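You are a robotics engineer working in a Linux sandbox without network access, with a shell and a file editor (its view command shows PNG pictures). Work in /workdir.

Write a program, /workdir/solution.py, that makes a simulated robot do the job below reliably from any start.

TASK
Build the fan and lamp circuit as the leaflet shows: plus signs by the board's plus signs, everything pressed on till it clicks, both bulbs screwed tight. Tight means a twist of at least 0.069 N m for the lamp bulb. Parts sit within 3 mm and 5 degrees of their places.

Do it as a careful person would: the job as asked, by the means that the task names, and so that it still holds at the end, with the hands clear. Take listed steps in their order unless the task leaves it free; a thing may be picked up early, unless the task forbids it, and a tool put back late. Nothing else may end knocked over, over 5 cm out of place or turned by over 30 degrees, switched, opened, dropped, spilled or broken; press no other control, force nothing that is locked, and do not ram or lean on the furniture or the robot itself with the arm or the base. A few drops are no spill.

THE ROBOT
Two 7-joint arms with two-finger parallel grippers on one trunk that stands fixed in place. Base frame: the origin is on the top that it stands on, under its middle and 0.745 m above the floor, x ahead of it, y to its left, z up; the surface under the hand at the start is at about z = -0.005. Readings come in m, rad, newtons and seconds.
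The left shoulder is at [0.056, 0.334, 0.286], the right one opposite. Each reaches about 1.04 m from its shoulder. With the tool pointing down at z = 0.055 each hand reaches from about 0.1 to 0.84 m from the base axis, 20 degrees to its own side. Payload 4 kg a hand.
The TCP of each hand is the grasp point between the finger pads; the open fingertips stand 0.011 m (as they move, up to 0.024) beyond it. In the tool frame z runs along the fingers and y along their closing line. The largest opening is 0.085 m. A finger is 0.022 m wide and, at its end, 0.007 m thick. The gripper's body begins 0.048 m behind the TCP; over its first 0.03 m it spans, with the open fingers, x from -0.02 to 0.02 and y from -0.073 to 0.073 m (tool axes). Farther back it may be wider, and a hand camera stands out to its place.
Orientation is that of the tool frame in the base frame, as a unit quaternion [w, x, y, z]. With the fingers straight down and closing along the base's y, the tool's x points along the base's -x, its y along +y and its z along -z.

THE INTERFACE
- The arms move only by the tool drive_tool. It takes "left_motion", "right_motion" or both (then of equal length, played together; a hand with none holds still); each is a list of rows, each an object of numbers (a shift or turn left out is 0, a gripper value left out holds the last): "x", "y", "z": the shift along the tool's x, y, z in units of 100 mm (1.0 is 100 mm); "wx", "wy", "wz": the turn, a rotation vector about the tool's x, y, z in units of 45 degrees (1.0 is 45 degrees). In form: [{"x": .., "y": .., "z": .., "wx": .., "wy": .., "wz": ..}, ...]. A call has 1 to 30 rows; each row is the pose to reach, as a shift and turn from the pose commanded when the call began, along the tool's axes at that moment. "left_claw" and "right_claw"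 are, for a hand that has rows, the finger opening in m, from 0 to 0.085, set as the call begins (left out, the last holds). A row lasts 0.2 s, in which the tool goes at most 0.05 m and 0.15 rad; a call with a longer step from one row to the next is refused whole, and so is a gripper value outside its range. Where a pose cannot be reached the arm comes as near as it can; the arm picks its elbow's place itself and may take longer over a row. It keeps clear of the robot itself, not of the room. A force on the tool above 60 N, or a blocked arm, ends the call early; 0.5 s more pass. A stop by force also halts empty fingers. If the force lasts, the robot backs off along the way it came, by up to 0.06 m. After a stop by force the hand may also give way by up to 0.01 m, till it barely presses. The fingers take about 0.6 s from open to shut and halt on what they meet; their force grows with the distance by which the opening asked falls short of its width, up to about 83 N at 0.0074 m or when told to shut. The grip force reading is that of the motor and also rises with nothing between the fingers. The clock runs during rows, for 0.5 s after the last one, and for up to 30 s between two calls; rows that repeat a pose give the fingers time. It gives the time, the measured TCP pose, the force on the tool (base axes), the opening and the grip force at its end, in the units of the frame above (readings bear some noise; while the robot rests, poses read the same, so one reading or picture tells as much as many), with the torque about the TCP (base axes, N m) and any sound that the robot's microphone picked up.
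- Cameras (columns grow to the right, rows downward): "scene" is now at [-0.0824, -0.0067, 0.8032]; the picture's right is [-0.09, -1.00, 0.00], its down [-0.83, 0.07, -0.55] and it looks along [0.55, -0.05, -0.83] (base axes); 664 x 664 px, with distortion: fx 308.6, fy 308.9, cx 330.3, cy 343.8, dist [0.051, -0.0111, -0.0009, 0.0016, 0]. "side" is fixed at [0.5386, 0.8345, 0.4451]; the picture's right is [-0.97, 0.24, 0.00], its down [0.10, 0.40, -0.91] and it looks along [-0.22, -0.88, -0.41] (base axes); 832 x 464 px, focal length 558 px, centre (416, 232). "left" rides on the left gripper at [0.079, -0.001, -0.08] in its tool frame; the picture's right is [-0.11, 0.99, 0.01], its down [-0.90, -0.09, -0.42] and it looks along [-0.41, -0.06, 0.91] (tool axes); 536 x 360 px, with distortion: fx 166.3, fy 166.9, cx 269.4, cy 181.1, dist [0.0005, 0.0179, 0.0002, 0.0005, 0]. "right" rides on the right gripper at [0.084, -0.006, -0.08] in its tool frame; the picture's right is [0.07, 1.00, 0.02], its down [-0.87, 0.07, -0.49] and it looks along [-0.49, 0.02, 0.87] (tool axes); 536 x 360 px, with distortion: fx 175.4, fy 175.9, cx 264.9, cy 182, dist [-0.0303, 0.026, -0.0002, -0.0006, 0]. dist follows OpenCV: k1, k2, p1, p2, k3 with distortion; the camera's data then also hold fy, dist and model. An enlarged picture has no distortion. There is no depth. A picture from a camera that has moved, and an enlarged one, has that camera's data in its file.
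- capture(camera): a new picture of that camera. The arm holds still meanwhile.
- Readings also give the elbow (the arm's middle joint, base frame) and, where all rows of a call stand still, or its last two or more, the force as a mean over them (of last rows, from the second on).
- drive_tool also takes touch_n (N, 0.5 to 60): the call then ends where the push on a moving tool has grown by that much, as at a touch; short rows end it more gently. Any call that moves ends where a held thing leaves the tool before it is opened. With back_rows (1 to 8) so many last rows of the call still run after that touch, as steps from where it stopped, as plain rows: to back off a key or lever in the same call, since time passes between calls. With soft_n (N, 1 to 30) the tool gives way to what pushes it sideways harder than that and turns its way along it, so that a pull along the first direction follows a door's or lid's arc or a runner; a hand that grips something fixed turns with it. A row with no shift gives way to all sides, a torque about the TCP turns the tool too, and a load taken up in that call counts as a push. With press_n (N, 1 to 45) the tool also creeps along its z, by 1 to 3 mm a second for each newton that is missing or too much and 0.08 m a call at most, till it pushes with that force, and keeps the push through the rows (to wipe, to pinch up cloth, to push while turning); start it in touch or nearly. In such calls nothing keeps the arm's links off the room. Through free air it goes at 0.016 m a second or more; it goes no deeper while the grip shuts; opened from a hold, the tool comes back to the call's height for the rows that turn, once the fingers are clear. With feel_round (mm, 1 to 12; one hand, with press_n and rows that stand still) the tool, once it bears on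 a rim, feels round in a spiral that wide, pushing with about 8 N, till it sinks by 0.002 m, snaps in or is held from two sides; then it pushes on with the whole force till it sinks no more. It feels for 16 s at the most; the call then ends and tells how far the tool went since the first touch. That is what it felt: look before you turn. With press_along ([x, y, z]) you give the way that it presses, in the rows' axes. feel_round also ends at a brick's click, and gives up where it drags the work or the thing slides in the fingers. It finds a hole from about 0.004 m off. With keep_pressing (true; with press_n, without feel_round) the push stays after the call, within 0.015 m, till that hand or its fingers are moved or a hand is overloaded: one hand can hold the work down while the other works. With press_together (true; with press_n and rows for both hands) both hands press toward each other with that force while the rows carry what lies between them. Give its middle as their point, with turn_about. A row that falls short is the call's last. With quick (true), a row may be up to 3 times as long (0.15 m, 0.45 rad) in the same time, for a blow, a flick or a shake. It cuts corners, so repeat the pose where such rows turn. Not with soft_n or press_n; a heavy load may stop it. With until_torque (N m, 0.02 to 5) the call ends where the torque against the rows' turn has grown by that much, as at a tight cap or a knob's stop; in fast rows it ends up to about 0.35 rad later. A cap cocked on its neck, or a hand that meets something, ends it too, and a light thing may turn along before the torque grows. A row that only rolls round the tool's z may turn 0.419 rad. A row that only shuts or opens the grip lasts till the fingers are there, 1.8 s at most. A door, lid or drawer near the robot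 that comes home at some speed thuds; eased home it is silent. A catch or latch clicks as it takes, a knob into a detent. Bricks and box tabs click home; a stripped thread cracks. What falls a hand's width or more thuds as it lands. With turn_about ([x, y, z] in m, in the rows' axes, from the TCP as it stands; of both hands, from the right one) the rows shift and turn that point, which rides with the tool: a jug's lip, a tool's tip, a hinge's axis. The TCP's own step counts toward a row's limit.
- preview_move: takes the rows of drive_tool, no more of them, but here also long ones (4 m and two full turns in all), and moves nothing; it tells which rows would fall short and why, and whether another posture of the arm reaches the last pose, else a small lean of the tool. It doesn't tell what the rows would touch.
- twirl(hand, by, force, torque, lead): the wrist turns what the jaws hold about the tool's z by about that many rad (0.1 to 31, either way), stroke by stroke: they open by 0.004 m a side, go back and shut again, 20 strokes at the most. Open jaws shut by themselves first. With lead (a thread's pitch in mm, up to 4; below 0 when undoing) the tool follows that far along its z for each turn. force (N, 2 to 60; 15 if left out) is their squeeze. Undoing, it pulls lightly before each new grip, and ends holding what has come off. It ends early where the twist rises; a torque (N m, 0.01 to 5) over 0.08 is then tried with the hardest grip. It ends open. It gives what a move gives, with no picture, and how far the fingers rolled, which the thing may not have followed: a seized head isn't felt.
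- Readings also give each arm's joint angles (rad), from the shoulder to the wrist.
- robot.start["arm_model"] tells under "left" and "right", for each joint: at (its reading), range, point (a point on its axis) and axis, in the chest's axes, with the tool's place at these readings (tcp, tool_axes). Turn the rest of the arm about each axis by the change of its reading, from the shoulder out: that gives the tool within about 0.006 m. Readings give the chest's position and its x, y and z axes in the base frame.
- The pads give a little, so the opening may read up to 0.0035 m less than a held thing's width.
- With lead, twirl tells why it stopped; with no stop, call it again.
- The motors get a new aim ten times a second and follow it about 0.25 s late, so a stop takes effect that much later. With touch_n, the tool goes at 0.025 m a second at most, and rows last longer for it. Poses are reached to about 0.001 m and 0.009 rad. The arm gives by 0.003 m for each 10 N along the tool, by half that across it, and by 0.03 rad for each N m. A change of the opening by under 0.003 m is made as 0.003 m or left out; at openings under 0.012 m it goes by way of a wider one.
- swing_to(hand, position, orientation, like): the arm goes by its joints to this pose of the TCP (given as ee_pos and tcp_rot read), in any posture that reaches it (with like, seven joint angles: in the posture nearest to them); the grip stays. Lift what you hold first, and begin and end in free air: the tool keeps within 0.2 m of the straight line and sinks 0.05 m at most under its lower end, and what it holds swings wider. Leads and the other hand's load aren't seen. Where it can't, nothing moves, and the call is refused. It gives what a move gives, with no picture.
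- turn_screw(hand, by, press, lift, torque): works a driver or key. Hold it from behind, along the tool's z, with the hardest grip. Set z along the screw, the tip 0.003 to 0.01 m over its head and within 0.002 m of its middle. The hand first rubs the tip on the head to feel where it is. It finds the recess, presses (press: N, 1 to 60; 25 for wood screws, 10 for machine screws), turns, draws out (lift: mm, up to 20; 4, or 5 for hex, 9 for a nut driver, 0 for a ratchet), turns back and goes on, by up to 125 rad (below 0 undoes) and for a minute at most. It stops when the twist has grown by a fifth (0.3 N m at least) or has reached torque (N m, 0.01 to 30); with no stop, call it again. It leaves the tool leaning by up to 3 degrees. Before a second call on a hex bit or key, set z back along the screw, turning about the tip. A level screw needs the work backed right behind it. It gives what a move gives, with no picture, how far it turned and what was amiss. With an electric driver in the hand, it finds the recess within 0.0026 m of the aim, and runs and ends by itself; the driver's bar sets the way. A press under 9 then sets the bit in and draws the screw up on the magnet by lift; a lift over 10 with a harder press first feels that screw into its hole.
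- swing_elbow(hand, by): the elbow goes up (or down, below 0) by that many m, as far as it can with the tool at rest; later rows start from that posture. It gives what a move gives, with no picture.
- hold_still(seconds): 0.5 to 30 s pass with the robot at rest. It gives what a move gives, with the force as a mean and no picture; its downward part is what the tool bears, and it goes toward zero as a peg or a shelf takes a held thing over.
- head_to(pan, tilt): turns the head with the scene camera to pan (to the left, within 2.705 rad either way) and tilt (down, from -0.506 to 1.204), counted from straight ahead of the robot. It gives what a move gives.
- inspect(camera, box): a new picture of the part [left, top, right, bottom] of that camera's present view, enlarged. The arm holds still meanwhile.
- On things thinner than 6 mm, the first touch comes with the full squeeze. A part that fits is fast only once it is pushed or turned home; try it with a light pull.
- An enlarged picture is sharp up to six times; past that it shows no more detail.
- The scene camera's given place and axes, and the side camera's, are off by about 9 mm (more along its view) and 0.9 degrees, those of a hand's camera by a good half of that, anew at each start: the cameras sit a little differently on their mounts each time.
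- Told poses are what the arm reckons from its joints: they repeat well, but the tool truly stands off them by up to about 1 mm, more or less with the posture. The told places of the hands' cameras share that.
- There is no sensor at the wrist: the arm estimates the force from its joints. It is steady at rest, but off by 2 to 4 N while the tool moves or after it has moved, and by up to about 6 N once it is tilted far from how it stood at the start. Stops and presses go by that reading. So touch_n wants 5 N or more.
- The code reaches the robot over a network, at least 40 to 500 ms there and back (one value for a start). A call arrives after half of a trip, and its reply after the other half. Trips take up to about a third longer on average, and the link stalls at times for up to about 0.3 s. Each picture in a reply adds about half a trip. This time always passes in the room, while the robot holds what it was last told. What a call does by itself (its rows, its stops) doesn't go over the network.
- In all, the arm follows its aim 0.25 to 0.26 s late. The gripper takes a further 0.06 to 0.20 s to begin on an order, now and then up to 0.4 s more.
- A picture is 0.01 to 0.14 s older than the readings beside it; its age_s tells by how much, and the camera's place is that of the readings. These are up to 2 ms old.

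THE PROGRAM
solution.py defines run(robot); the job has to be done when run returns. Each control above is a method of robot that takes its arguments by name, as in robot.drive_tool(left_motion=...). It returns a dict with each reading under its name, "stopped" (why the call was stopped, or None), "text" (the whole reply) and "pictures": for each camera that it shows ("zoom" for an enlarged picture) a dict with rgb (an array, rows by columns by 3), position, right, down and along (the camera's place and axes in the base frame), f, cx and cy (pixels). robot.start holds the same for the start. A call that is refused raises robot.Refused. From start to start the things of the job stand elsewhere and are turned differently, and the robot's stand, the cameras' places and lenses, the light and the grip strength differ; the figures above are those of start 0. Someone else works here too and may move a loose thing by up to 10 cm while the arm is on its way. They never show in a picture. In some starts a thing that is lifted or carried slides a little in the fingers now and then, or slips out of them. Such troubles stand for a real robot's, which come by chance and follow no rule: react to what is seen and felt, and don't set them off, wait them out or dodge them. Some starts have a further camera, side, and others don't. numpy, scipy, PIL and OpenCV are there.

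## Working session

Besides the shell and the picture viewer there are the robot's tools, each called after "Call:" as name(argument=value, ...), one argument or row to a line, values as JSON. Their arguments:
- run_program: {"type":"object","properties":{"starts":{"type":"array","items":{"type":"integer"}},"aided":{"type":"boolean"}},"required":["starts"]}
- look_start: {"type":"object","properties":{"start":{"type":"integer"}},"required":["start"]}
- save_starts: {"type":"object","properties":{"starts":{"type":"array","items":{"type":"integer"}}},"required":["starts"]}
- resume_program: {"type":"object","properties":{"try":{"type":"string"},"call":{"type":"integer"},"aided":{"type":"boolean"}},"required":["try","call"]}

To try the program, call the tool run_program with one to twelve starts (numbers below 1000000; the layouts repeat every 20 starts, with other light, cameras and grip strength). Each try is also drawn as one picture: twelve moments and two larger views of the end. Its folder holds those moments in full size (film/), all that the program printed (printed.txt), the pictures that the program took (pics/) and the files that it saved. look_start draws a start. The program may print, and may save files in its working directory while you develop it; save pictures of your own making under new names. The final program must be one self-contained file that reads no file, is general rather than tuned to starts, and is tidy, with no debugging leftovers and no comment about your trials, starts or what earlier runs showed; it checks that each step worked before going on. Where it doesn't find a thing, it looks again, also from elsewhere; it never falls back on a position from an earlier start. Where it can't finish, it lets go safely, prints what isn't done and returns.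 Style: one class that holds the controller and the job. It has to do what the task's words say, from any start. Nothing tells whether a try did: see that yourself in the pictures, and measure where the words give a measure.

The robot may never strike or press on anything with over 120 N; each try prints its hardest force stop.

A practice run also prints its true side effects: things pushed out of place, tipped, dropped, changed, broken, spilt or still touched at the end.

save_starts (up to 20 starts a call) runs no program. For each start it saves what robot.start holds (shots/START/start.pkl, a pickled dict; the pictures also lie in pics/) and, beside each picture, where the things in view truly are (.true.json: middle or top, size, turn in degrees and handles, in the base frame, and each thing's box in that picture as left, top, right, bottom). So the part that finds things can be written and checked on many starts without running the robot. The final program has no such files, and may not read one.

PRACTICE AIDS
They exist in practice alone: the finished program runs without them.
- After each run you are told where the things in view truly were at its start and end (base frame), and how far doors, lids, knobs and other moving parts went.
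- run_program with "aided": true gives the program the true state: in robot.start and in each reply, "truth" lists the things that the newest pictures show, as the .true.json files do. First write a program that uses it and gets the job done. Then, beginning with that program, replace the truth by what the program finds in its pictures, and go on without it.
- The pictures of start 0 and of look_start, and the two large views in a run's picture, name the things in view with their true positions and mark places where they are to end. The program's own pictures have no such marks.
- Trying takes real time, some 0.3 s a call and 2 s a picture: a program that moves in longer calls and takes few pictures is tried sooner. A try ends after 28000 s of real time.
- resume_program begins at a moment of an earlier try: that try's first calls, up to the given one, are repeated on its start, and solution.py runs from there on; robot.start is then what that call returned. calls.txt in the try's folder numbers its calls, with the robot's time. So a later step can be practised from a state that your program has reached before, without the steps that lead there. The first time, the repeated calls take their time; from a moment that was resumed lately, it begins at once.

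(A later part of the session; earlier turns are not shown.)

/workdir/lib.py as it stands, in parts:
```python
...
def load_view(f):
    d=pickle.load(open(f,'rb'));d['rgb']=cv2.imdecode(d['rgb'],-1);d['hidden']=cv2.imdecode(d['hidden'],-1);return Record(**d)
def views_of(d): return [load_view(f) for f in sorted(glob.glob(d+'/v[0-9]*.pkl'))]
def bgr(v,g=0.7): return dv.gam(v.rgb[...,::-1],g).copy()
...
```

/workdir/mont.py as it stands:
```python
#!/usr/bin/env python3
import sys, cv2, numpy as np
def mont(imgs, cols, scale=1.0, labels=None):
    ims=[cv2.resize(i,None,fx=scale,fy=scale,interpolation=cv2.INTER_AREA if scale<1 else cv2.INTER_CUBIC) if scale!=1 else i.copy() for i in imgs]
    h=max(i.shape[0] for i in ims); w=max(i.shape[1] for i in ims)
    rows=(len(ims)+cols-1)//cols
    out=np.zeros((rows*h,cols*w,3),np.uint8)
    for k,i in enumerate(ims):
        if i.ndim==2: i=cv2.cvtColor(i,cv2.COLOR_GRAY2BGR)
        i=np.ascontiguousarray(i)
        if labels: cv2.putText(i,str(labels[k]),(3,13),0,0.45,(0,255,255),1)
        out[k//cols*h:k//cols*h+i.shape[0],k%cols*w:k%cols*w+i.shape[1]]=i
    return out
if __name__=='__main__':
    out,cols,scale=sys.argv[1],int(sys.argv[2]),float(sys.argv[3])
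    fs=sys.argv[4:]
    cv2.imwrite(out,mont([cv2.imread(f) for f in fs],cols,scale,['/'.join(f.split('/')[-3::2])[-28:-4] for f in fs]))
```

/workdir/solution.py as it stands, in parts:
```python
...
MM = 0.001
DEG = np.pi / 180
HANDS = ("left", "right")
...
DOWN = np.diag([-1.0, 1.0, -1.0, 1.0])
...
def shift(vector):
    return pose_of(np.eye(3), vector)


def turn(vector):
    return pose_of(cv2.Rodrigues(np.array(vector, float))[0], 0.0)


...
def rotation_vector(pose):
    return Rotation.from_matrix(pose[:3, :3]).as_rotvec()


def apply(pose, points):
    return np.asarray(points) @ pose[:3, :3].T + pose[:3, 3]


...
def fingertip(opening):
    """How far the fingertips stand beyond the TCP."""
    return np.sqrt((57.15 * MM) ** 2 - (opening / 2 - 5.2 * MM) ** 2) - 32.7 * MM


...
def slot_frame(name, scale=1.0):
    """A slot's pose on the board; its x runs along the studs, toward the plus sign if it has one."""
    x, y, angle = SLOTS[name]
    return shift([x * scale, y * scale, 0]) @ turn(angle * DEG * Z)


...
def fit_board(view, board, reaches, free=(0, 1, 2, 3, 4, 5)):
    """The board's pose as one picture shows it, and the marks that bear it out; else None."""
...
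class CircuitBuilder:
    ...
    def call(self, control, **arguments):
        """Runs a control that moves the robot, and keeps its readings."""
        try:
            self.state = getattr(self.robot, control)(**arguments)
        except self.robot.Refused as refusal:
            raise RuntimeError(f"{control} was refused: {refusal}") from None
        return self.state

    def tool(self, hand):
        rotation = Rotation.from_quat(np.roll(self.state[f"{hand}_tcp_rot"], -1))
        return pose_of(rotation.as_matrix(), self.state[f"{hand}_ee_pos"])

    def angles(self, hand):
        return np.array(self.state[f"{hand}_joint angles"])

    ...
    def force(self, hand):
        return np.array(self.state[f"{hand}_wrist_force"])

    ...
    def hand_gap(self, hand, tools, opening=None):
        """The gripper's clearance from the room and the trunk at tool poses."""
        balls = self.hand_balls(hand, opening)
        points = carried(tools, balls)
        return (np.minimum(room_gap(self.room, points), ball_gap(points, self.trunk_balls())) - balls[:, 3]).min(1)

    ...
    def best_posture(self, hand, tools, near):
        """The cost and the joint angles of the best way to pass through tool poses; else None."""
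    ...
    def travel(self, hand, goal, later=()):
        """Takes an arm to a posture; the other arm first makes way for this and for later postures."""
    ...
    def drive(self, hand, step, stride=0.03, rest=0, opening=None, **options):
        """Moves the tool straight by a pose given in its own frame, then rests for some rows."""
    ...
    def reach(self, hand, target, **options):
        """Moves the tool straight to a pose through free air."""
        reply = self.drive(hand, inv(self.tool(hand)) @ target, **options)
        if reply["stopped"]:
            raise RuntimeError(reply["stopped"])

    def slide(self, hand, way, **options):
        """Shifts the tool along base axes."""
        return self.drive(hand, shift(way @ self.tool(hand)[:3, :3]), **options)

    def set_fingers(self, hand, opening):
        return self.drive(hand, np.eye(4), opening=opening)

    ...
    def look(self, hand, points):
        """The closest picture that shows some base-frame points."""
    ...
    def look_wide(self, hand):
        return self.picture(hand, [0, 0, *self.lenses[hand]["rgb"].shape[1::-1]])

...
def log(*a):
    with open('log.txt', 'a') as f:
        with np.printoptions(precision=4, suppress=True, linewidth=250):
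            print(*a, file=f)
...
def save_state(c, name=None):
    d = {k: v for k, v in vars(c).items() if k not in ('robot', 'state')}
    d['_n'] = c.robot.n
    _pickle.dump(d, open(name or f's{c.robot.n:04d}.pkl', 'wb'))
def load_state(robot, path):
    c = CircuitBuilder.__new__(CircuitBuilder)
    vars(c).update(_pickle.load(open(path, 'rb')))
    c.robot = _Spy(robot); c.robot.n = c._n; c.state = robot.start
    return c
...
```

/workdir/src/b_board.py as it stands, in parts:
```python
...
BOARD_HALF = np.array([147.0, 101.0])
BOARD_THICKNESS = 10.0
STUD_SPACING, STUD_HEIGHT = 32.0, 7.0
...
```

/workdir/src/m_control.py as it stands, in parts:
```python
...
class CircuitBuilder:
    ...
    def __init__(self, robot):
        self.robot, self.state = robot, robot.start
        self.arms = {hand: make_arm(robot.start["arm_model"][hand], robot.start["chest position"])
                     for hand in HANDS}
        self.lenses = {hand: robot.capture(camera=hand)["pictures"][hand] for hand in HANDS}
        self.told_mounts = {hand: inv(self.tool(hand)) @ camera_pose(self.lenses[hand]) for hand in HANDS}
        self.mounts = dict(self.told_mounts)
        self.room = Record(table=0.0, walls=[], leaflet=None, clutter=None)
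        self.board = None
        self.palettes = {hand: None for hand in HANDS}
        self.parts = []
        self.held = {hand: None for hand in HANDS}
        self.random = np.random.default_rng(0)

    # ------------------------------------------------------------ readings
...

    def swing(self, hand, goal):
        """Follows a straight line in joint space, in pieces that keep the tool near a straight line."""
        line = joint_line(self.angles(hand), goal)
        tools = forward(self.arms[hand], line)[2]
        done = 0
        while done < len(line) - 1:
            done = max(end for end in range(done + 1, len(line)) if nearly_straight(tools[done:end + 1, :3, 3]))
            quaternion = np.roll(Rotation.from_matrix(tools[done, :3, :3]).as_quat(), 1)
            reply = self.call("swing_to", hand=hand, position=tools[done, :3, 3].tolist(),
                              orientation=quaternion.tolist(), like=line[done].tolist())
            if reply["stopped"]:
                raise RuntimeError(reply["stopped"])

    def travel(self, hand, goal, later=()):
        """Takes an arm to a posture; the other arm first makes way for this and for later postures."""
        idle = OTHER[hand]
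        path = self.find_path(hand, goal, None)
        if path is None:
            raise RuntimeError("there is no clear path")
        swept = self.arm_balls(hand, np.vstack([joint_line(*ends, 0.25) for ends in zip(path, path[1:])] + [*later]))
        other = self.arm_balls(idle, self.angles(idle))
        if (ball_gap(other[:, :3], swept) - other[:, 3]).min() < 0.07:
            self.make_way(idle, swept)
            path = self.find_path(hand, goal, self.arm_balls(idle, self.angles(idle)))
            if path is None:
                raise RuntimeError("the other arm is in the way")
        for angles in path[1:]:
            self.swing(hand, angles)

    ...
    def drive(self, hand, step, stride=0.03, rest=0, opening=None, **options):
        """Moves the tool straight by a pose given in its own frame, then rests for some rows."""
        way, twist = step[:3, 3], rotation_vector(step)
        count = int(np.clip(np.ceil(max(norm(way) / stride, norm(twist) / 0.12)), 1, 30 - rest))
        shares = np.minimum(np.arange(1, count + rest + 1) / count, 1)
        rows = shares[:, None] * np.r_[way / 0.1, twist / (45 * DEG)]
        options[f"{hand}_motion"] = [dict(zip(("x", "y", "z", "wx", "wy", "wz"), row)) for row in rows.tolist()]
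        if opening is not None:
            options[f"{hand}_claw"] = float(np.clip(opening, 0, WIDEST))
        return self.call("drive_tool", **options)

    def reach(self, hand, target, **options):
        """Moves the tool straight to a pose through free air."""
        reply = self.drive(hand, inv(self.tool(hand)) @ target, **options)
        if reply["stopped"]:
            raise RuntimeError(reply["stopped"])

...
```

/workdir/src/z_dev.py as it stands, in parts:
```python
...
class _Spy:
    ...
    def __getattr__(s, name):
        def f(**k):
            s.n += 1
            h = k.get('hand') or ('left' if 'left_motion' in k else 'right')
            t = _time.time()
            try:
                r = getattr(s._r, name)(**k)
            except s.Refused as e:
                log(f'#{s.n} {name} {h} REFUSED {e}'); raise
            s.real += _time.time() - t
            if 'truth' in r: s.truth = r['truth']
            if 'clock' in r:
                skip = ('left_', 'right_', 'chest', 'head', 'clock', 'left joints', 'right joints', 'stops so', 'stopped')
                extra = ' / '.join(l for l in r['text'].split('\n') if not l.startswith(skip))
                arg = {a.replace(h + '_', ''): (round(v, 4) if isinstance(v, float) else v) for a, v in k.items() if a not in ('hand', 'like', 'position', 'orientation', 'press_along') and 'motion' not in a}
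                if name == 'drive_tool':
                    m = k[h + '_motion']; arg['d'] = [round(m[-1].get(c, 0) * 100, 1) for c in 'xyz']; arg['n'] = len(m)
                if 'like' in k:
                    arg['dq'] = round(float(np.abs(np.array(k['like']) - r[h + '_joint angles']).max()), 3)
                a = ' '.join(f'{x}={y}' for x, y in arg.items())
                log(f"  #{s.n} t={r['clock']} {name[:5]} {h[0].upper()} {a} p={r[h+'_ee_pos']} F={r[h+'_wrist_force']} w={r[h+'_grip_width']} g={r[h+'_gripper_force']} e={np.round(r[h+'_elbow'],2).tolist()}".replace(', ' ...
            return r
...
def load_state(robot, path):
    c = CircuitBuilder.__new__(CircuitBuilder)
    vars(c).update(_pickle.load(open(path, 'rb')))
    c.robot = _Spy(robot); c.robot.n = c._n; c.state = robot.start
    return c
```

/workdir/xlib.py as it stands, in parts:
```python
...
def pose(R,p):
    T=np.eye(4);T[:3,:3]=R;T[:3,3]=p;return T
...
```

View /workdir/tmp/a.png

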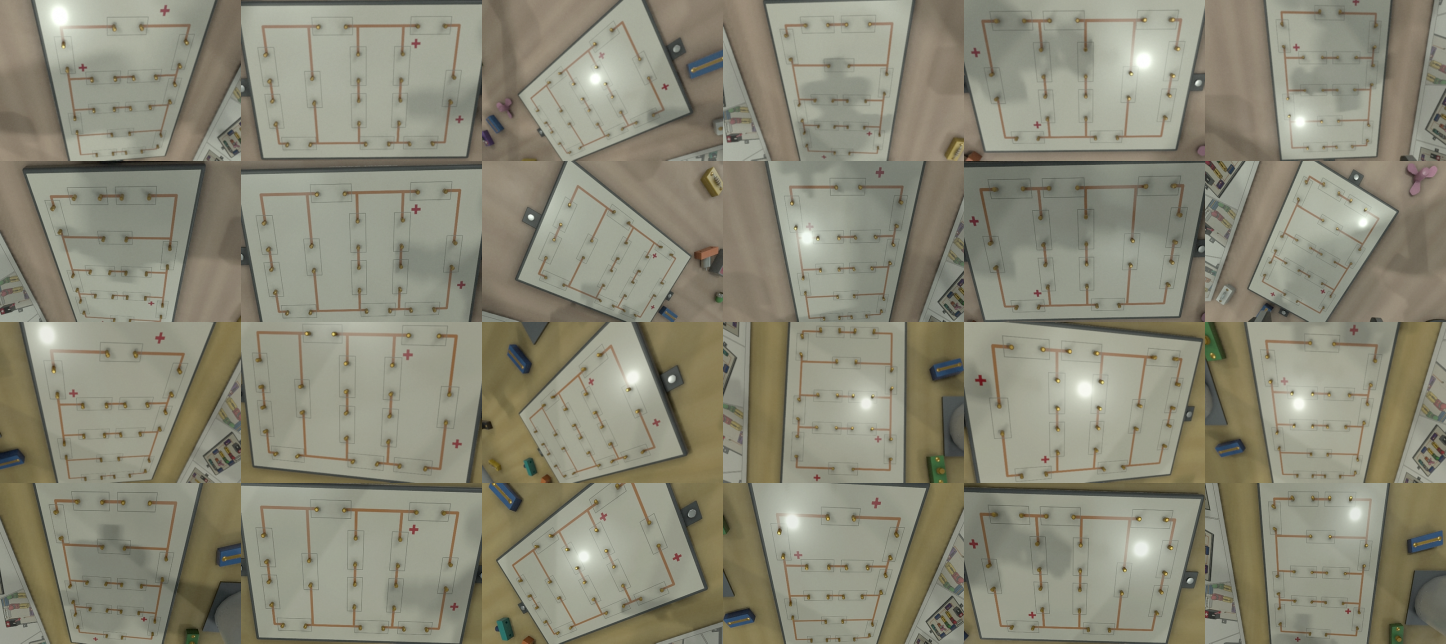

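```bash
cd /workdir && cat > xm.py <<'EOF'
def resume(robot,path):
    c=load_state(robot,path);c.room.clutter=np.ones((2,2,2),np.float32);return c
def above(c,h,T,up=0.08,flip=True):
    o=[]
    for t in ([T,T@turn(np.pi*Z)] if flip else [T]):
        f=c.best_posture(h,[shift(up*Z)@t,t],c.angles(h))
        if f and c.hand_gap(h,t[None],0.04)[0]>0.005:o.append((f[0],t,f[1]))
    _,t,q=min(o,key=first);c.travel(h,q[0],q[1:]);return t
def down_at(p,yaw): return shift(p)@turn(yaw*Z)@DOWN
def snap(c,h,r=0.04): return c.look(h,apply(c.tool(h),[[x,y,0.02] for x in(-r,r) for y in(-r,r)]))
def pick(c,h,p,yaw,w,tipz):
    T=above(c,h,down_at([p[0],p[1],tipz+fingertip(w)],yaw*DEG))
    c.reach(h,shift(0.02*Z)@T,opening=w+0.016);c.reach(h,T,stride=0.01,rest=1);snap(c,h)
    c.set_fingers(h,0);snap(c,h);c.reach(h,shift(0.08*Z)@T);snap(c,h);return T
def slot(c,name): return c.board.pose@slot_frame(name,c.board.scale)
EOF
cat > x4.py <<'EOF'
def run(robot):
    c=resume(robot,'/workdir/runs/008_start0/s0056.pkl');h='left'
    c.set_fingers(h,0)
    for p in ([0.29,0.145,-0.005],apply(c.board.pose,[-0.075,0,0])):
        T=above(c,h,down_at(np.array(p)+[0,0,0.0245+0.012],0));c.reach(h,T)
        r=c.slide(h,-0.024*Z,stride=0.001,touch_n=6);log(r['text']);c.call('hold_still',seconds=0.5);log(c.tool(h)[:3,3],c.force(h))
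        c.drive(h,np.eye(4),rest=8,press_n=10);c.drive(h,np.eye(4),rest=8,press_n=20)
        c.reach(h,shift(0.08*Z)@T)
    pick(c,h,[0.368,0.147],83,0.021,-0.005+0.004)
    S=slot(c,'middle bridge')
    T=above(c,h,S@shift([0,0,0.004+fingertip(0.021)])@DOWN)
    c.reach(h,shift(0.013*Z)@T,rest=1);v=snap(c,h,0.09)
    f=fit_board(v,c.board,np.array([4,2.5,1.2])*MM,(0,1,2,5));log('local',f and (f.pose[:3,3]-c.board.pose[:3,3])/MM)
    log('T',T[:3,3])
    for dx in (4,3,2.5,2,1.5,1,0.5,0):
        c.reach(h,shift(0.012*Z)@T@shift([dx*MM,0,0]),rest=2)
        c.slide(h,-0.016*Z,stride=0.001,touch_n=6)
        log('dx',dx,(inv(T)@c.tool(h))[:3,3]/MM)
        if c.tool(h)[2,3]<T[2,3]+0.003:break
    for n in (5,10,15,20,25,30,40):
        r=c.drive(h,np.eye(4),rest=8,press_n=n);log('press',n,(inv(T)@c.tool(h))[:3,3]/MM)
    log(r['text']);snap(c,h)
    c.set_fingers(h,0.035);snap(c,h);c.slide(h,0.08*Z);snap(c,h,0.08)
    c.call('hold_still',seconds=0.5);save_state(c)
EOF
cat src/*.py xm.py x4.py > solution.py
```

```text
(no output)
```

Call:
resume_program(
  try="008_start0",
  call=56,
  aided=true,
)

```text
start 0: the program ran to its end; ended at 262 s after 44 calls; force stops 0; side effects: none; picture: runs/009_start0/film.png
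truly, at the start (base frame, m): bridge block middle [0.368, 0.147, 0.003], turned 83.0 degrees; bridge block middle [0.254, -0.3, 0.003], turned -177.0 degrees; bridge block middle [0.325, 0.389, 0.003], turned 108.0 degrees; fuse block middle [0.465, 0.152, 0.005], turned 81.0 degrees; diode block middle [0.268, -0.368, 0.005], turned -16.0 degrees; resistor block middle [0.107, 0.06, 0.005], turned 176.0 degrees; resistor block middle [0.388, -0.279, 0.005], turned 159.0 degrees; capacitor block middle [0.252, 0.312, 0.005], turned -75.0 degrees; buzzer block middle [0.46, -0.482, 0.007], turned 164.0 degrees; lamp block middle [0.534, 0.287, 0.007], turned 124.0 degrees; lamp block middle [0.114, -0.219, 0.007], turned 63.0 degrees; motor block middle [0.22, 0.151, 0.005], turned 46.0 degrees; lamp bulb middle [0.589, -0.29, 0.005], turned -57.0 degrees; lamp bulb middle [0.267, 0.267, 0.005], turned 99.0 degrees; fan middle [0.236, -0.236, 0.007], turned -131.0 degrees; power pack middle [0.201, 0.199, 0.009], turned -83.0 degrees
truly, at the end (base frame, m): bridge block middle [0.401, 0.235, 0.003], turned 82.0 degrees; bridge block middle [0.254, -0.3, 0.003], turned -177.0 degrees; bridge block middle [0.325, 0.389, 0.003], turned 108.0 degrees; fuse block middle [0.465, 0.152, 0.005], turned 81.0 degrees; diode block middle [0.268, -0.368, 0.005], turned -16.0 degrees; resistor block middle [0.107, 0.06, 0.005], turned 176.0 degrees; resistor block middle [0.388, -0.279, 0.005], turned 159.0 degrees; capacitor block middle [0.252, 0.312, 0.005], turned -75.0 degrees; buzzer block middle [0.46, -0.482, 0.007], turned 164.0 degrees; lamp block middle [0.534, 0.287, 0.007], turned 124.0 degrees; lamp block middle [0.114, -0.219, 0.007], turned 63.0 degrees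; motor block middle [0.22, 0.151, 0.005], turned 46.0 degrees; lamp bulb middle [0.589, -0.29, 0.005], turned -57.0 degrees; lamp bulb middle [0.267, 0.267, 0.005], turned 99.0 degrees; fan middle [0.236, -0.236, 0.007], turned -131.0 degrees; power pack middle [0.201, 0.199, 0.009], turned -83.0 degrees
```

```bash
cd /workdir && cut -c1-260 runs/009_start0/log.txt | sed 's/ e=\[[^]]*\]//' | grep -v '^left_\|^right_\|^chest\|^head' ; tail -2 runs/009_start0/calls.txt; python3 -c "
from lib import *
V=views_of('runs/009_start0')
for v in V: print(v.n,[t['centre'] for t in v.truth if 'bridge' in t['name']][:1],end=' ')
cv2.imwrite('tmp/a.png',mont([bgr(v) for v in V[:4]],4,0.6))"
```

```text
  #57 t=170.7 drive L claw=0.0 d=[0.0,0.0,0.0] n=1 p=[0.3498,0.2525,0.3701] F=[-3.2,-0.4,-1.5] w=0.0 g=59.3
  #58 t=175.0 swing R dq=0.066 p=[0.35,-0.252,0.3703] F=[-0.1,-0.9,2.9] w=0.0853 g=0.0
  #59 t=177.8 swing L dq=0.048 p=[0.2893,0.1454,0.1113] F=[-1.6,-0.3,-1.5] w=0.0 g=59.3
  #60 t=179.5 drive L d=[-0.9,-0.1,79.8] n=3 p=[0.2911,0.1451,0.0317] F=[-3.1,0.7,-0.3] w=0.0 g=59.7
  #61 t=183.4 drive L touch_n=6 d=[0.1,-0.2,24.0] n=25 p=[0.2909,0.1445,0.0192] F=[-1.7,0.3,0.4] w=0.0 g=59.2 STOP stopped in row 16 (left hand): the force on the tool changed by as much as was asked; the commanded pose now lies on the row's
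clock: 183.4
left joints allow a turn about the tool's z of: [6.283, -0.698]
stopped in row 16 (left hand): the force on the tool changed by as much as was asked; the commanded pose now lies on the row's line, as far along as the tool got
  #62 t=184.7 hold_ R seconds=0.5 p=[0.3501,-0.2518,0.3701] F=[0.0,-0.9,3.1] w=0.0853 g=0.0
[0.2909 0.1445 0.0192] [-2.   0.5 -0.1]
  #63 t=187.3 drive L press_n=10 d=[0.0,0.0,0.0] n=9 p=[0.2909,0.1445,0.0191] F=[-3.1,1.2,8.6] w=0.0 g=59.6
  #64 t=189.9 drive L press_n=20 d=[0.0,0.0,0.0] n=9 p=[0.2909,0.1445,0.0191] F=[-5.0,2.0,20.4] w=0.0 g=59.6
  #65 t=191.6 drive L d=[0.7,0.7,-92.4] n=4 p=[0.2903,0.1457,0.1053] F=[-3.4,1.7,-2.1] w=0.0 g=59.2
  #66 t=199.8 swing L dq=0.041 p=[0.3293,0.0451,0.1856] F=[-1.8,-0.2,0.4] w=0.0 g=60.0
  #67 t=201.2 swing L dq=0.007 p=[0.3304,0.0456,0.1251] F=[-1.8,-1.3,0.5] w=0.0 g=60.2
  #68 t=202.7 drive L d=[-0.4,0.7,79.8] n=3 p=[0.3294,0.0444,0.0456] F=[-1.7,1.7,0.1] w=0.0 g=59.5
  #69 t=207.1 drive L touch_n=6 d=[0.1,-0.0,24.0] n=25 p=[0.3291,0.0442,0.0322] F=[-2.2,2.7,-0.4] w=0.0 g=59.1 STOP stopped in row 18 (left hand): the force on the tool changed by as much as was asked; the commanded pose now lies on the row'
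clock: 207.1
left joints allow a turn about the tool's z of: [3.665, -3.491]
stopped in row 18 (left hand): the force on the tool changed by as much as was asked; the commanded pose now lies on the row's line, as far along as the tool got
  #70 t=208.4 hold_ R seconds=0.5 p=[0.3501,-0.2518,0.3701] F=[-0.1,-0.9,2.9] w=0.0853 g=0.0
[0.3292 0.044  0.0323] [-1.8  2.4 -1.1]
  #71 t=211.0 drive L press_n=10 d=[0.0,0.0,0.0] n=9 p=[0.3292,0.044,0.0322] F=[-4.2,4.2,10.9] w=0.0 g=59.4
  #72 t=213.6 drive L press_n=20 d=[0.0,0.0,0.0] n=9 p=[0.3292,0.044,0.0322] F=[-6.0,5.8,20.9] w=0.0 g=59.4
  #73 t=215.1 drive L d=[0.5,-0.6,-93.1] n=4 p=[0.33,0.0455,0.1164] F=[-1.5,1.7,0.2] w=0.0 g=59.8
  #74 t=219.2 swing L dq=0.017 p=[0.4398,-0.0144,0.1822] F=[-2.5,-0.3,-0.8] w=0.0 g=58.8
  #75 t=220.9 swing L dq=0.044 p=[0.3676,0.1471,0.1028] F=[-3.2,0.6,-0.2] w=0.0 g=59.3
  #76 t=222.1 drive L claw=0.037 d=[0.1,0.2,59.6] n=2 p=[0.3686,0.1474,0.0431] F=[-1.8,0.2,-1.7] w=0.0367 g=0.0
  #77 t=223.4 drive L d=[-0.6,-0.5,19.9] n=3 p=[0.367,0.1467,0.024] F=[-0.8,1.5,-1.0] w=0.0367 g=0.0
  #78 picture left f=634.8
  #79 t=225.2 drive L claw=0.0 d=[0.0,0.0,0.0] n=1 p=[0.3671,0.1466,0.0242] F=[-0.9,1.5,-1.1] w=0.0 g=65.9
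  #80 picture left f=634.8
  #81 t=227.0 drive L d=[0.7,0.8,-79.0] n=3 p=[0.3685,0.1471,0.103] F=[-0.8,0.7,-0.7] w=0.0 g=65.6
  #82 picture left f=634.8
  #83 t=230.2 swing L dq=0.092 p=[0.4022,-0.0133,0.1169] F=[-3.0,1.0,-0.8] w=0.0 g=65.8
  #84 t=231.8 drive L d=[-0.4,-0.3,66.9] n=4 p=[0.4019,-0.0131,0.0501] F=[-3.6,-0.4,2.0] w=0.0 g=65.7
  #85 picture left f=250.8
local [-0.0394  0.7269  0.4651]
T [ 0.4019 -0.0136  0.037 ]
  #86 t=233.8 drive L d=[3.5,0.0,1.1] n=3 p=[0.4016,-0.0104,0.0491] F=[-2.2,0.9,-0.1] w=0.0 g=65.9
  #87 t=237.8 drive L touch_n=6 d=[0.1,0.0,16.0] n=16 p=[0.4019,-0.0111,0.0338] F=[-0.1,-2.6,3.2] w=0.0 g=65.7
dx 4 [2.4623 0.0131 3.2339]
  #88 t=240.3 drive L press_n=5 d=[0.0,0.0,0.0] n=9 p=[0.4021,-0.0113,0.0323] F=[-2.8,-1.3,5.2] w=0.0 g=65.9
press 5 [2.2603 0.2111 4.7339]
  #89 t=243.0 drive L press_n=10 d=[0.0,0.0,0.0] n=9 p=[0.4021,-0.0113,0.0323] F=[-4.4,0.0,11.5] w=0.0 g=65.1
press 10 [2.2603 0.2111 4.7339]
  #90 t=245.5 drive L press_n=15 d=[0.0,0.0,0.0] n=9 p=[0.4021,-0.0113,0.0322] F=[-4.9,0.3,13.8] w=0.0 g=65.7
press 15 [2.2603 0.2111 4.8339]
  #91 t=248.1 drive L press_n=20 d=[0.0,0.0,0.0] n=9 p=[0.4021,-0.0113,0.0322] F=[-6.5,1.1,19.8] w=0.0 g=65.9
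press 20 [2.2603 0.2111 4.8339]
  #92 t=250.8 drive L press_n=25 d=[0.0,0.0,0.0] n=9 p=[0.4021,-0.0114,0.0322] F=[-7.3,2.1,24.0] w=0.0 g=65.9
press 25 [2.1604 0.2101 4.8339]
  #93 t=253.4 drive L press_n=30 d=[0.0,0.0,0.0] n=9 p=[0.4022,-0.0114,0.0322] F=[-8.9,3.3,29.9] w=0.0 g=65.7
press 30 [2.1594 0.3101 4.8339]
  #94 t=256.0 drive L press_n=40 d=[0.0,0.0,0.0] n=9 p=[0.4022,-0.0114,0.0322] F=[-11.4,5.1,40.1] w=0.0 g=65.8
press 40 [2.1594 0.3101 4.8339]
clock: 256.0
left joints allow a turn about the tool's z of: [5.236, -1.571]
  #95 picture left f=634.8
  #96 t=258.8 drive L claw=0.035 d=[0.0,0.0,0.0] n=1 p=[0.402,-0.0113,0.0322] F=[-0.8,-0.7,-1.1] w=0.0347 g=0.0
  #97 picture left f=634.8
  #98 t=260.7 drive L d=[-0.5,-0.2,-80.0] n=3 p=[0.4012,-0.0104,0.0929] F=[-0.7,0.7,-0.2] w=0.0347 g=0.0
  #99 picture left f=293.0
  #100 t=262.4 hold_ R seconds=0.5 p=[0.3501,-0.2518,0.3701] F=[-0.2,-0.8,2.9] w=0.0853 g=0.1
99 261.0 s inspect
100 262.4 s hold_still
78 [[0.401, 0.235, 0.003]] 80 [[0.401, 0.235, 0.003]] 82 [[0.401, 0.235, 0.003]] 85 [[0.401, 0.235, 0.003]] 95 [[0.401, 0.235, 0.003]] 97 [[0.401, 0.235, 0.003]] 99 [[0.401, 0.235, 0.003]] 
```

View /workdir/tmp/a.png

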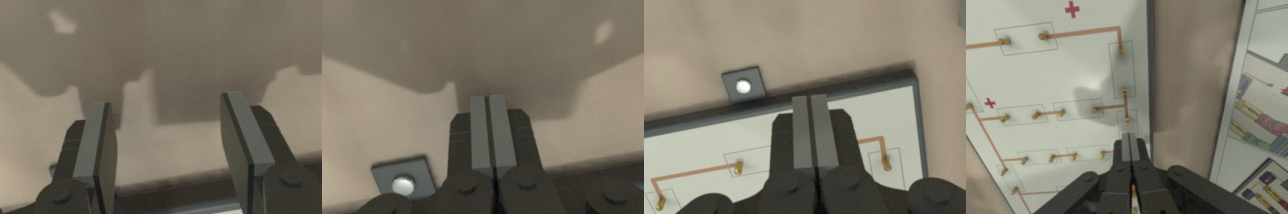

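```bash
cd /workdir && sed -i 's/^BOARD_THICKNESS = 10.0/BOARD_THICKNESS = 13.75/' src/b_board.py && python3 - <<'EOF'
s=open('src/z_dev.py').read()
s=s.replace(""" e={np.round(r[h+'_elbow'],2).tolist()}\"""",'"').replace("""f" STOP {r['stopped']}\"""","""f" STOP {r['stopped'].split(';')[0].replace('the force on the tool changed by as much as was asked','touch')}\"""")
open('src/z_dev.py','w').write(s)
s=open('xm.py').read()
s=s[:s.index('def pick')]+'''
def near(c,p,name=''): return min([t for t in c.robot.truth if name in t['name']],key=lambda t:norm(np.subtract(t['centre'][:2],p[:2])))
def settle(c,h,T,ups=(0.016,0.009,0.004,0),**k):
    for u in ups: c.reach(h,T@shift(-u*Z),**k)
    log('err',(inv(T)@c.tool(h))[:3,3]/MM,rotation_vector(inv(T)@c.tool(h))/DEG)
def pick(c,h,name,p,w,tipz,dyaw=0):
    for _ in range(2):
        c.look_wide(h);t=near(c,p,name);p=t['centre']
        T=above(c,h,down_at([p[0],p[1],tipz+fingertip(w)],(t['yaw']+dyaw)*DEG))
    settle(c,h,T,opening=w+0.016);snap(c,h)
    c.set_fingers(h,0);snap(c,h);c.reach(h,shift(0.08*Z)@T);snap(c,h);return T
def slot(c,name): return c.board.pose@slot_frame(name,c.board.scale)
def rel(c,h,T): return (inv(T)@c.tool(h))[:3,3]/MM
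'''
open('xm.py','w').write(s)
from lib import *
print(load_view('runs/009_start0/v0099.pkl').tool[:3,3])
EOF
cat > x4.py <<'EOF'
def run(robot):
    c=resume(robot,'/workdir/runs/009_start0/s0100.pkl');h='left';c.board.pose[2,3]=0.0081;c.room.table=-0.005
    pick(c,h,'bridge',[0.401,0.235],0.021,-0.005+0.004)
    S=slot(c,'middle bridge')
    T=above(c,h,S@shift([0,0,0.004+fingertip(0.021)])@DOWN)
    settle(c,h,shift(0.02*Z)@T);v=snap(c,h,0.09)
    f=fit_board(v,c.board,np.array([4,2.5,1.2])*MM,(0,1,2,5));d=f.pose[:3,3]-c.board.pose[:3,3];log('local',d/MM)
    T=shift(d*[1,1,0])@T
    for dx in (4,3,2.5,2,1.5,1,0.5,0):
        settle(c,h,shift(0.010*Z)@T@shift([dx*MM,0,0]),(0.014,0.008,0.004,0))
        c.slide(h,-0.014*Z,stride=0.001,touch_n=6)
        log('dx',dx,rel(c,h,T))
        if c.tool(h)[2,3]<T[2,3]+0.004:break
    snap(c,h)
    for n in (10,15,20,25,30,40):
        r=c.slide(h,-0.02*Z,stride=0.0007,touch_n=n);log('press',n,rel(c,h,T))
    snap(c,h)
    c.set_fingers(h,0.035);snap(c,h);c.slide(h,0.08*Z);snap(c,h,0.08)
    c.call('hold_still',seconds=0.5);save_state(c)
EOF
cat src/*.py xm.py x4.py > solution.py
```

```text
[ 0.4015 -0.0106  0.0927]
```

Call:
resume_program(
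  try="009_start0",
  call=100,
  aided=true,
)

```text
start 0: the program ran to its end; ended at 367 s after 72 calls; force stops 0; side effects: none; picture: runs/010_start0/film.png
truly, at the start (base frame, m): bridge block middle [0.368, 0.147, 0.003], turned 83.0 degrees; bridge block middle [0.254, -0.3, 0.003], turned -177.0 degrees; bridge block middle [0.325, 0.389, 0.003], turned 108.0 degrees; fuse block middle [0.465, 0.152, 0.005], turned 81.0 degrees; diode block middle [0.268, -0.368, 0.005], turned -16.0 degrees; resistor block middle [0.107, 0.06, 0.005], turned 176.0 degrees; resistor block middle [0.388, -0.279, 0.005], turned 159.0 degrees; capacitor block middle [0.252, 0.312, 0.005], turned -75.0 degrees; buzzer block middle [0.46, -0.482, 0.007], turned 164.0 degrees; lamp block middle [0.534, 0.287, 0.007], turned 124.0 degrees; lamp block middle [0.114, -0.219, 0.007], turned 63.0 degrees; motor block middle [0.22, 0.151, 0.005], turned 46.0 degrees; lamp bulb middle [0.589, -0.29, 0.005], turned -57.0 degrees; lamp bulb middle [0.267, 0.267, 0.005], turned 99.0 degrees; fan middle [0.236, -0.236, 0.007], turned -131.0 degrees; power pack middle [0.201, 0.199, 0.009], turned -83.0 degrees
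truly, at the end (base frame, m): bridge block middle [0.402, -0.013, 0.016], turned 91.0 degrees; bridge block middle [0.254, -0.3, 0.003], turned -177.0 degrees; bridge block middle [0.325, 0.389, 0.003], turned 108.0 degrees; fuse block middle [0.465, 0.152, 0.005], turned 81.0 degrees; diode block middle [0.268, -0.368, 0.005], turned -16.0 degrees; resistor block middle [0.107, 0.06, 0.005], turned 176.0 degrees; resistor block middle [0.388, -0.279, 0.005], turned 159.0 degrees; capacitor block middle [0.252, 0.312, 0.005], turned -75.0 degrees; buzzer block middle [0.46, -0.482, 0.007], turned 164.0 degrees; lamp block middle [0.534, 0.287, 0.007], turned 124.0 degrees; lamp block middle [0.114, -0.219, 0.007], turned 63.0 degrees; motor block middle [0.22, 0.151, 0.005], turned 46.0 degrees; lamp bulb middle [0.589, -0.29, 0.005], turned -57.0 degrees; lamp bulb middle [0.267, 0.267, 0.005], turned 99.0 degrees; fan middle [0.236, -0.236, 0.007], turned -131.0 degrees; power pack middle [0.201, 0.199, 0.009], turned -83.0 degrees
```

```bash
cd /workdir && grep -v 'picture\|swing' runs/010_start0/log.txt | cut -c1-220
```

```text
  #105 t=269.2 drive L claw=0.037 d=[0.4,0.1,64.3] n=3 p=[0.4009,0.2355,0.0388] F=[-2.0,-1.2,0.6] w=0.0381 g=0.0
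  #106 t=270.2 drive L claw=0.037 d=[-0.5,0.1,6.6] n=1 p=[0.4012,0.2354,0.0323] F=[-4.1,1.5,0.7] w=0.0381 g=0.1
  #107 t=271.3 drive L claw=0.037 d=[-0.4,-0.1,5.1] n=1 p=[0.4005,0.2347,0.027] F=[-1.7,1.5,0.4] w=0.0381 g=0.0
  #108 t=272.3 drive L claw=0.037 d=[0.4,0.4,3.8] n=1 p=[0.4015,0.2349,0.0232] F=[-0.6,0.9,1.4] w=0.0381 g=0.1
err [-0.0294  0.5091  0.0037] [-0.3233  0.0226 -0.1347]
  #110 t=274.1 drive L claw=0.0 d=[0.0,0.0,0.0] n=1 p=[0.4012,0.2349,0.0232] F=[-1.9,0.3,0.6] w=0.0207 g=82.2
  #112 t=275.9 drive L d=[0.2,-0.3,-80.0] n=3 p=[0.4014,0.2355,0.1041] F=[-1.0,-0.2,-0.5] w=0.0207 g=82.9
  #115 t=281.4 drive L d=[-0.3,0.4,44.2] n=2 p=[0.4021,-0.0143,0.0725] F=[-2.5,0.8,-0.6] w=0.0207 g=82.1
  #116 t=282.4 drive L d=[0.7,-0.2,7.2] n=1 p=[0.4022,-0.0129,0.0649] F=[-1.8,-1.3,1.8] w=0.0207 g=82.5
  #117 t=283.4 drive L d=[-0.7,-0.3,4.6] n=1 p=[0.402,-0.014,0.0607] F=[-1.6,-1.0,0.5] w=0.0207 g=82.9
  #118 t=284.3 drive L d=[0.4,-0.1,4.4] n=1 p=[0.4019,-0.013,0.0556] F=[-3.2,0.7,0.9] w=0.0207 g=82.7
err [ 0.5624 -0.0058  0.7037] [-0.0814  0.0806  0.0839]
local [0.1529 0.6564 0.9005]
  #120 t=286.1 drive L d=[4.1,0.2,-4.7] n=1 p=[0.4024,-0.0097,0.0607] F=[-2.6,0.0,-1.2] w=0.0207 g=83.2
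  #121 t=287.1 drive L d=[0.8,-0.4,6.4] n=1 p=[0.4015,-0.0089,0.0541] F=[-1.7,-1.5,-0.4] w=0.0207 g=82.6
  #122 t=288.1 drive L d=[-0.0,0.5,3.8] n=1 p=[0.4016,-0.0085,0.0508] F=[-1.4,1.5,-0.6] w=0.0207 g=82.6
  #123 t=289.1 drive L d=[-0.4,0.5,4.5] n=1 p=[0.4021,-0.0093,0.0458] F=[-1.9,2.8,-0.1] w=0.0207 g=82.8
err [-0.3946  0.0716  0.5037] [-0.0806 -0.0814  0.0839]
  #124 t=291.0 drive L touch_n=6 d=[0.0,-0.0,14.0] n=14 p=[0.4028,-0.0094,0.0448] F=[-2.3,2.2,-0.7] w=0.0207 g=83.0 STOP stopped in row 5 (left hand): touch
dx 4 [ 3.4985  0.7706 -8.4963]
  #125 t=292.0 drive L d=[-0.5,-0.7,-15.5] n=1 p=[0.4018,-0.0092,0.0607] F=[-2.7,0.3,-1.9] w=0.0207 g=83.0
  #126 t=293.1 drive L d=[-0.7,0.2,6.4] n=1 p=[0.4016,-0.0103,0.0539] F=[-1.7,1.8,0.1] w=0.0207 g=82.5
  #127 t=294.1 drive L d=[0.4,0.4,3.6] n=1 p=[0.4028,-0.0094,0.0507] F=[-1.7,1.9,-0.8] w=0.0207 g=82.9
  #128 t=295.0 drive L d=[-0.5,-0.8,4.4] n=1 p=[0.4013,-0.0103,0.0458] F=[-0.3,-1.5,-0.5] w=0.0207 g=82.6
err [-0.3866 -0.7383  0.5037] [0.4029 0.4069 0.1652]
  #129 t=297.0 drive L touch_n=6 d=[-0.1,0.1,14.0] n=14 p=[0.4015,-0.0101,0.0449] F=[-2.0,-1.0,0.4] w=0.0207 g=83.0 STOP stopped in row 6 (left hand): touch
dx 3 [ 2.8114 -0.5363 -8.5963]
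  #130 t=297.9 drive L d=[-0.3,0.5,-15.4] n=1 p=[0.4023,-0.0104,0.0607] F=[-1.3,3.3,-0.1] w=0.0207 g=82.6
  #131 t=299.0 drive L d=[-0.0,-0.3,6.4] n=1 p=[0.4012,-0.0104,0.054] F=[-2.5,2.6,-1.2] w=0.0207 g=82.7
  #132 t=300.0 drive L d=[-0.0,0.8,3.7] n=1 p=[0.4022,-0.0103,0.0498] F=[-3.5,2.5,0.2] w=0.0207 g=82.8
  #133 t=301.0 drive L d=[-0.1,-0.1,3.5] n=1 p=[0.4018,-0.0105,0.0465] F=[-3.0,0.8,0.9] w=0.0207 g=82.8
err [-0.0915 -0.2403 -0.1963] [-0.1621 -0.0008  0.246 ]
  #134 t=303.3 drive L touch_n=6 d=[0.0,-0.0,14.0] n=15 p=[0.4029,-0.0111,0.0449] F=[-1.5,0.6,-0.9] w=0.0207 g=82.7 STOP stopped in row 7 (left hand): touch
dx 2.5 [ 1.7976  0.8536 -8.5963]
  #135 t=304.3 drive L d=[0.2,-0.8,-15.4] n=1 p=[0.4013,-0.0102,0.0602] F=[-0.5,0.5,-2.5] w=0.0207 g=82.7
  #136 t=305.4 drive L d=[-0.7,0.7,5.9] n=1 p=[0.4021,-0.0106,0.0537] F=[-1.7,1.4,0.3] w=0.0207 g=83.0
  #137 t=306.3 drive L d=[-0.3,-0.1,3.4] n=1 p=[0.402,-0.011,0.0506] F=[-3.0,0.4,-0.5] w=0.0207 g=82.8
  #138 t=307.4 drive L d=[0.1,0.1,4.3] n=1 p=[0.4024,-0.0119,0.0474] F=[-2.2,1.3,1.0] w=0.0207 g=82.6
err [-0.9974  0.3457 -1.0963] [ 0.0016 -0.3242 -0.2403]
  #139 t=309.1 drive L touch_n=6 d=[0.1,0.0,14.0] n=14 p=[0.4025,-0.013,0.0456] F=[-4.2,-1.7,0.6] w=0.0207 g=82.3 STOP stopped in row 4 (left hand): touch
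dx 2 [-0.0984  0.4348 -9.2963]
  #140 t=310.1 drive L d=[1.5,-0.4,-14.7] n=1 p=[0.4022,-0.0099,0.0611] F=[-2.8,2.3,-0.3] w=0.0207 g=82.4
  #141 t=311.1 drive L d=[-1.5,-0.2,6.8] n=1 p=[0.4014,-0.0115,0.0533] F=[-2.3,0.0,0.2] w=0.0207 g=82.7
  #142 t=312.1 drive L d=[0.1,0.7,3.0] n=1 p=[0.4025,-0.0113,0.0508] F=[-2.3,1.5,0.7] w=0.0207 g=82.8
  #143 t=313.1 drive L d=[-0.1,-0.5,4.5] n=1 p=[0.4024,-0.0108,0.0462] F=[-2.5,-0.5,0.1] w=0.0207 g=82.6
err [0.6025 0.3567 0.1037] [ 0.0016 -0.3242  0.246 ]
  #144 t=314.8 drive L touch_n=6 d=[0.1,0.0,14.0] n=14 p=[0.4024,-0.0111,0.0449] F=[-3.9,-0.3,1.3] w=0.0207 g=82.8 STOP stopped in row 5 (left hand): touch
dx 1.5 [ 1.8025  0.3537 -8.5963]
  #145 t=315.8 drive L d=[-0.8,-0.4,-15.4] n=1 p=[0.4013,-0.0115,0.0605] F=[-2.8,1.4,-2.4] w=0.0207 g=82.2
  #146 t=316.9 drive L d=[-0.4,0.7,6.2] n=1 p=[0.402,-0.0117,0.0533] F=[-1.9,1.7,1.5] w=0.0207 g=82.7
  #147 t=317.9 drive L d=[-0.2,0.1,3.0] n=1 p=[0.4023,-0.0125,0.0514] F=[-2.3,-0.3,-1.1] w=0.0207 g=83.3
  #148 t=318.8 drive L d=[0.6,-0.2,5.1] n=1 p=[0.4021,-0.0118,0.046] F=[-1.1,0.3,-0.8] w=0.0207 g=83.0
err [0.1056 0.0467 0.3037] [ 0.0822 -0.2427 -0.4023]
  #149 t=321.2 drive L touch_n=6 d=[0.1,0.0,14.0] n=14 p=[0.4021,-0.0132,0.0411] F=[-1.0,-2.3,1.7] w=0.0207 g=82.6 STOP stopped in row 8 (left hand): touch
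dx 1 [-0.2944  0.0328 -4.7963]
  #150 t=322.2 drive L d=[0.8,-0.0,-19.2] n=1 p=[0.4022,-0.0115,0.06] F=[-2.2,1.0,-2.0] w=0.0207 g=82.4
  #151 t=323.2 drive L d=[-0.9,-0.2,5.7] n=1 p=[0.4022,-0.0116,0.0539] F=[-3.3,1.5,-1.6] w=0.0207 g=83.0
  #152 t=324.2 drive L d=[-0.8,-0.2,3.6] n=1 p=[0.4017,-0.013,0.0509] F=[-2.1,-0.3,-0.5] w=0.0207 g=83.2
  #153 t=325.3 drive L d=[0.6,0.4,4.6] n=1 p=[0.4021,-0.0125,0.0467] F=[-1.0,-0.1,-1.9] w=0.0207 g=82.9
err [-0.0944  0.0398 -0.3963] [ 0.3242  0.0016 -0.0782]
  #154 t=327.4 drive L touch_n=6 d=[-0.0,0.1,14.0] n=14 p=[0.4024,-0.0131,0.0424] F=[-2.3,0.4,1.6] w=0.0207 g=82.8 STOP stopped in row 7 (left hand): touch
dx 0.5 [-0.1974  0.3338 -6.0963]
  #155 t=328.4 drive L d=[0.2,-0.5,-17.9] n=1 p=[0.4014,-0.0114,0.0601] F=[-1.5,-0.8,-1.3] w=0.0207 g=82.3
  #156 t=329.4 drive L d=[-1.5,0.7,5.8] n=1 p=[0.4025,-0.0141,0.0549] F=[-3.0,0.7,-1.1] w=0.0207 g=82.7
  #157 t=330.4 drive L d=[1.2,-0.4,4.6] n=1 p=[0.4015,-0.0128,0.05] F=[-2.5,0.5,1.1] w=0.0207 g=82.4
  #158 t=331.4 drive L d=[-0.1,0.6,3.7] n=1 p=[0.4025,-0.0129,0.0465] F=[-1.2,-0.6,0.1] w=0.0207 g=82.2
err [ 0.0016  0.4358 -0.1963] [ 0.0008 -0.1621  0.0839]
  #159 t=333.7 drive L touch_n=6 d=[0.0,0.0,14.0] n=15 p=[0.4025,-0.0132,0.0442] F=[-0.8,-0.4,-0.5] w=0.0207 g=82.3 STOP stopped in row 8 (left hand): touch
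dx 0 [-0.2984  0.4328 -7.8963]
  #161 t=336.8 drive L touch_n=10 d=[0.0,-0.0,20.0] n=29 p=[0.4025,-0.0132,0.0442] F=[-0.9,-0.7,-0.4] w=0.0207 g=82.6 STOP stopped in row 9 (left hand): touch
press 10 [-0.2984  0.4328 -7.8963]
  #162 t=339.8 drive L touch_n=15 d=[0.1,-0.0,20.0] n=29 p=[0.4025,-0.0132,0.0441] F=[-1.7,0.3,-0.6] w=0.0207 g=82.4 STOP stopped in row 11 (left hand): touch
press 15 [-0.2984  0.4328 -7.7963]
  #163 t=343.7 drive L touch_n=20 d=[0.1,-0.0,20.0] n=29 p=[0.4026,-0.0132,0.0442] F=[-1.0,0.9,-0.7] w=0.0207 g=82.2 STOP stopped in row 16 (left hand): touch
press 20 [-0.2994  0.5328 -7.8963]
  #164 t=348.2 drive L touch_n=25 d=[0.1,-0.0,20.0] n=29 p=[0.4025,-0.0132,0.0441] F=[-1.9,-0.3,0.6] w=0.0207 g=82.4 STOP stopped in row 19 (left hand): touch
press 25 [-0.2984  0.4328 -7.7963]
  #165 t=353.5 drive L touch_n=30 d=[0.1,-0.0,20.0] n=29 p=[0.4023,-0.0133,0.0439] F=[-1.7,-0.9,0.5] w=0.0207 g=82.6 STOP stopped in row 22 (left hand): touch
press 30 [-0.3964  0.2318 -7.5963]
  #166 t=360.1 drive L touch_n=40 d=[0.0,0.1,20.0] n=29 p=[0.4022,-0.0132,0.0363] F=[-9.4,3.0,27.4] w=0.0207 g=82.8 | heard: snap
press 40 [-0.2954  0.1328  0.0037]
  #168 t=362.8 drive L claw=0.035 d=[0.0,0.0,0.0] n=1 p=[0.4021,-0.0131,0.0364] F=[-1.6,1.0,0.1] w=0.0354 g=0.1
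  #170 t=364.6 drive L d=[-0.1,-0.3,-80.0] n=3 p=[0.4026,-0.0127,0.104] F=[-1.3,1.5,-2.1] w=0.0354 g=0.1
  #172 t=366.4 hold_ R seconds=0.5 p=[0.3499,-0.2519,0.37] F=[0.0,-1.0,2.8] w=0.0853 g=0.0
```

```bash
cd /workdir && python3 - <<'EOF'
s=open('src/m_control.py').read()
s=s.replace('''        self.random = np.random.default_rng(0)
''','''        self.aims = {hand: self.tool(hand) for hand in HANDS}
        self.random = np.random.default_rng(0)
''')
s=s.replace('''like=line[done].tolist())
''','''like=line[done].tolist())
            self.aims[hand] = self.tool(hand) if reply["stopped"] else tools[done]
''')
s=s.replace('''        return self.call("drive_tool", **options)
''','''        reply = self.call("drive_tool", **options)
        self.aims[hand] = self.tool(hand) if reply["stopped"] or "press_n" in options else self.aims[hand] @ step
        return reply
''')
s=s.replace("self.drive(hand, inv(self.tool(hand)) @ target, **options)","self.drive(hand, inv(self.aims[hand]) @ target, **options)")
s=s.replace('''    def swing(self, hand, goal):''','''    def swing_tool(self, hand, tool, like):
        quaternion = np.roll(Rotation.from_matrix(tool[:3, :3]).as_quat(), 1)
        reply = self.call("swing_to", hand=hand, position=tool[:3, 3].tolist(), orientation=quaternion.tolist(),
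                          like=like.tolist())
        self.aims[hand] = self.tool(hand) if reply["stopped"] else tool
        if reply["stopped"]:
            raise RuntimeError(reply["stopped"])

    def swing(self, hand, goal):''')
a=s.index("            quaternion = np.roll(Rotation.from_matrix(tools[done");b=s.index("    def travel(self")
s=s[:a]+"            self.swing_tool(hand, tools[done], line[done])\n\n"+s[b:]
open('src/m_control.py','w').write(s)
s=open('src/z_dev.py').read()
s=s.replace("c.state = robot.start\n","c.state = robot.start\n    if 'aims' not in vars(c): c.aims = {h: c.tool(h) for h in HANDS}\n")
open('src/z_dev.py','w').write(s)
s=open('xm.py').read()
s=s.replace("ups=(0.016,0.009,0.004,0)","ups=(0.02,0)")
open('xm.py','w').write(s)
EOF
cat > x4.py <<'EOF'
def run(robot):
    c=resume(robot,'/workdir/runs/010_start0/s0172.pkl');h='left'
    S=slot(c,'middle bridge')
    T=above(c,h,shift([0.00015,0.00065,0])@S@shift([0,0,0.004+fingertip(0.021)])@DOWN)
    settle(c,h,T);c.set_fingers(h,0);log('grip',rel(c,h,T))
    for dx,dy,da,fr in ((0,0,0,2),(1,0,0,2),(0,1,0,2),(-1.5,-1,0,3),(2,0,0,4),(0,0,1,3),(0.5,0,-2,3),(0,0,3,3),(3,1,0,5)):
        for k in range(4):
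            c.slide(h,0.004*Z,stride=0.001)
        c.slide(h,0.025*Z)
        G=T@shift([dx*MM,dy*MM,0])@turn(da*DEG*Z)
        c.swing_tool(h,shift(0.022*Z)@G,c.angles(h));c.reach(h,shift(0.0115*Z)@G)
        log('=====',dx,dy,da,fr,rel(c,h,T))
        c.drive(h,np.eye(4),rest=4,press_n=38,feel_round=fr);log('->',rel(c,h,T),rotation_vector(inv(T)@c.tool(h))/DEG)
    c.set_fingers(h,0.035);snap(c,h);c.slide(h,0.08*Z);snap(c,h,0.08)
    c.call('hold_still',seconds=0.5);save_state(c)
EOF
cat src/*.py xm.py x4.py > solution.py
```

```text
(no output)
```

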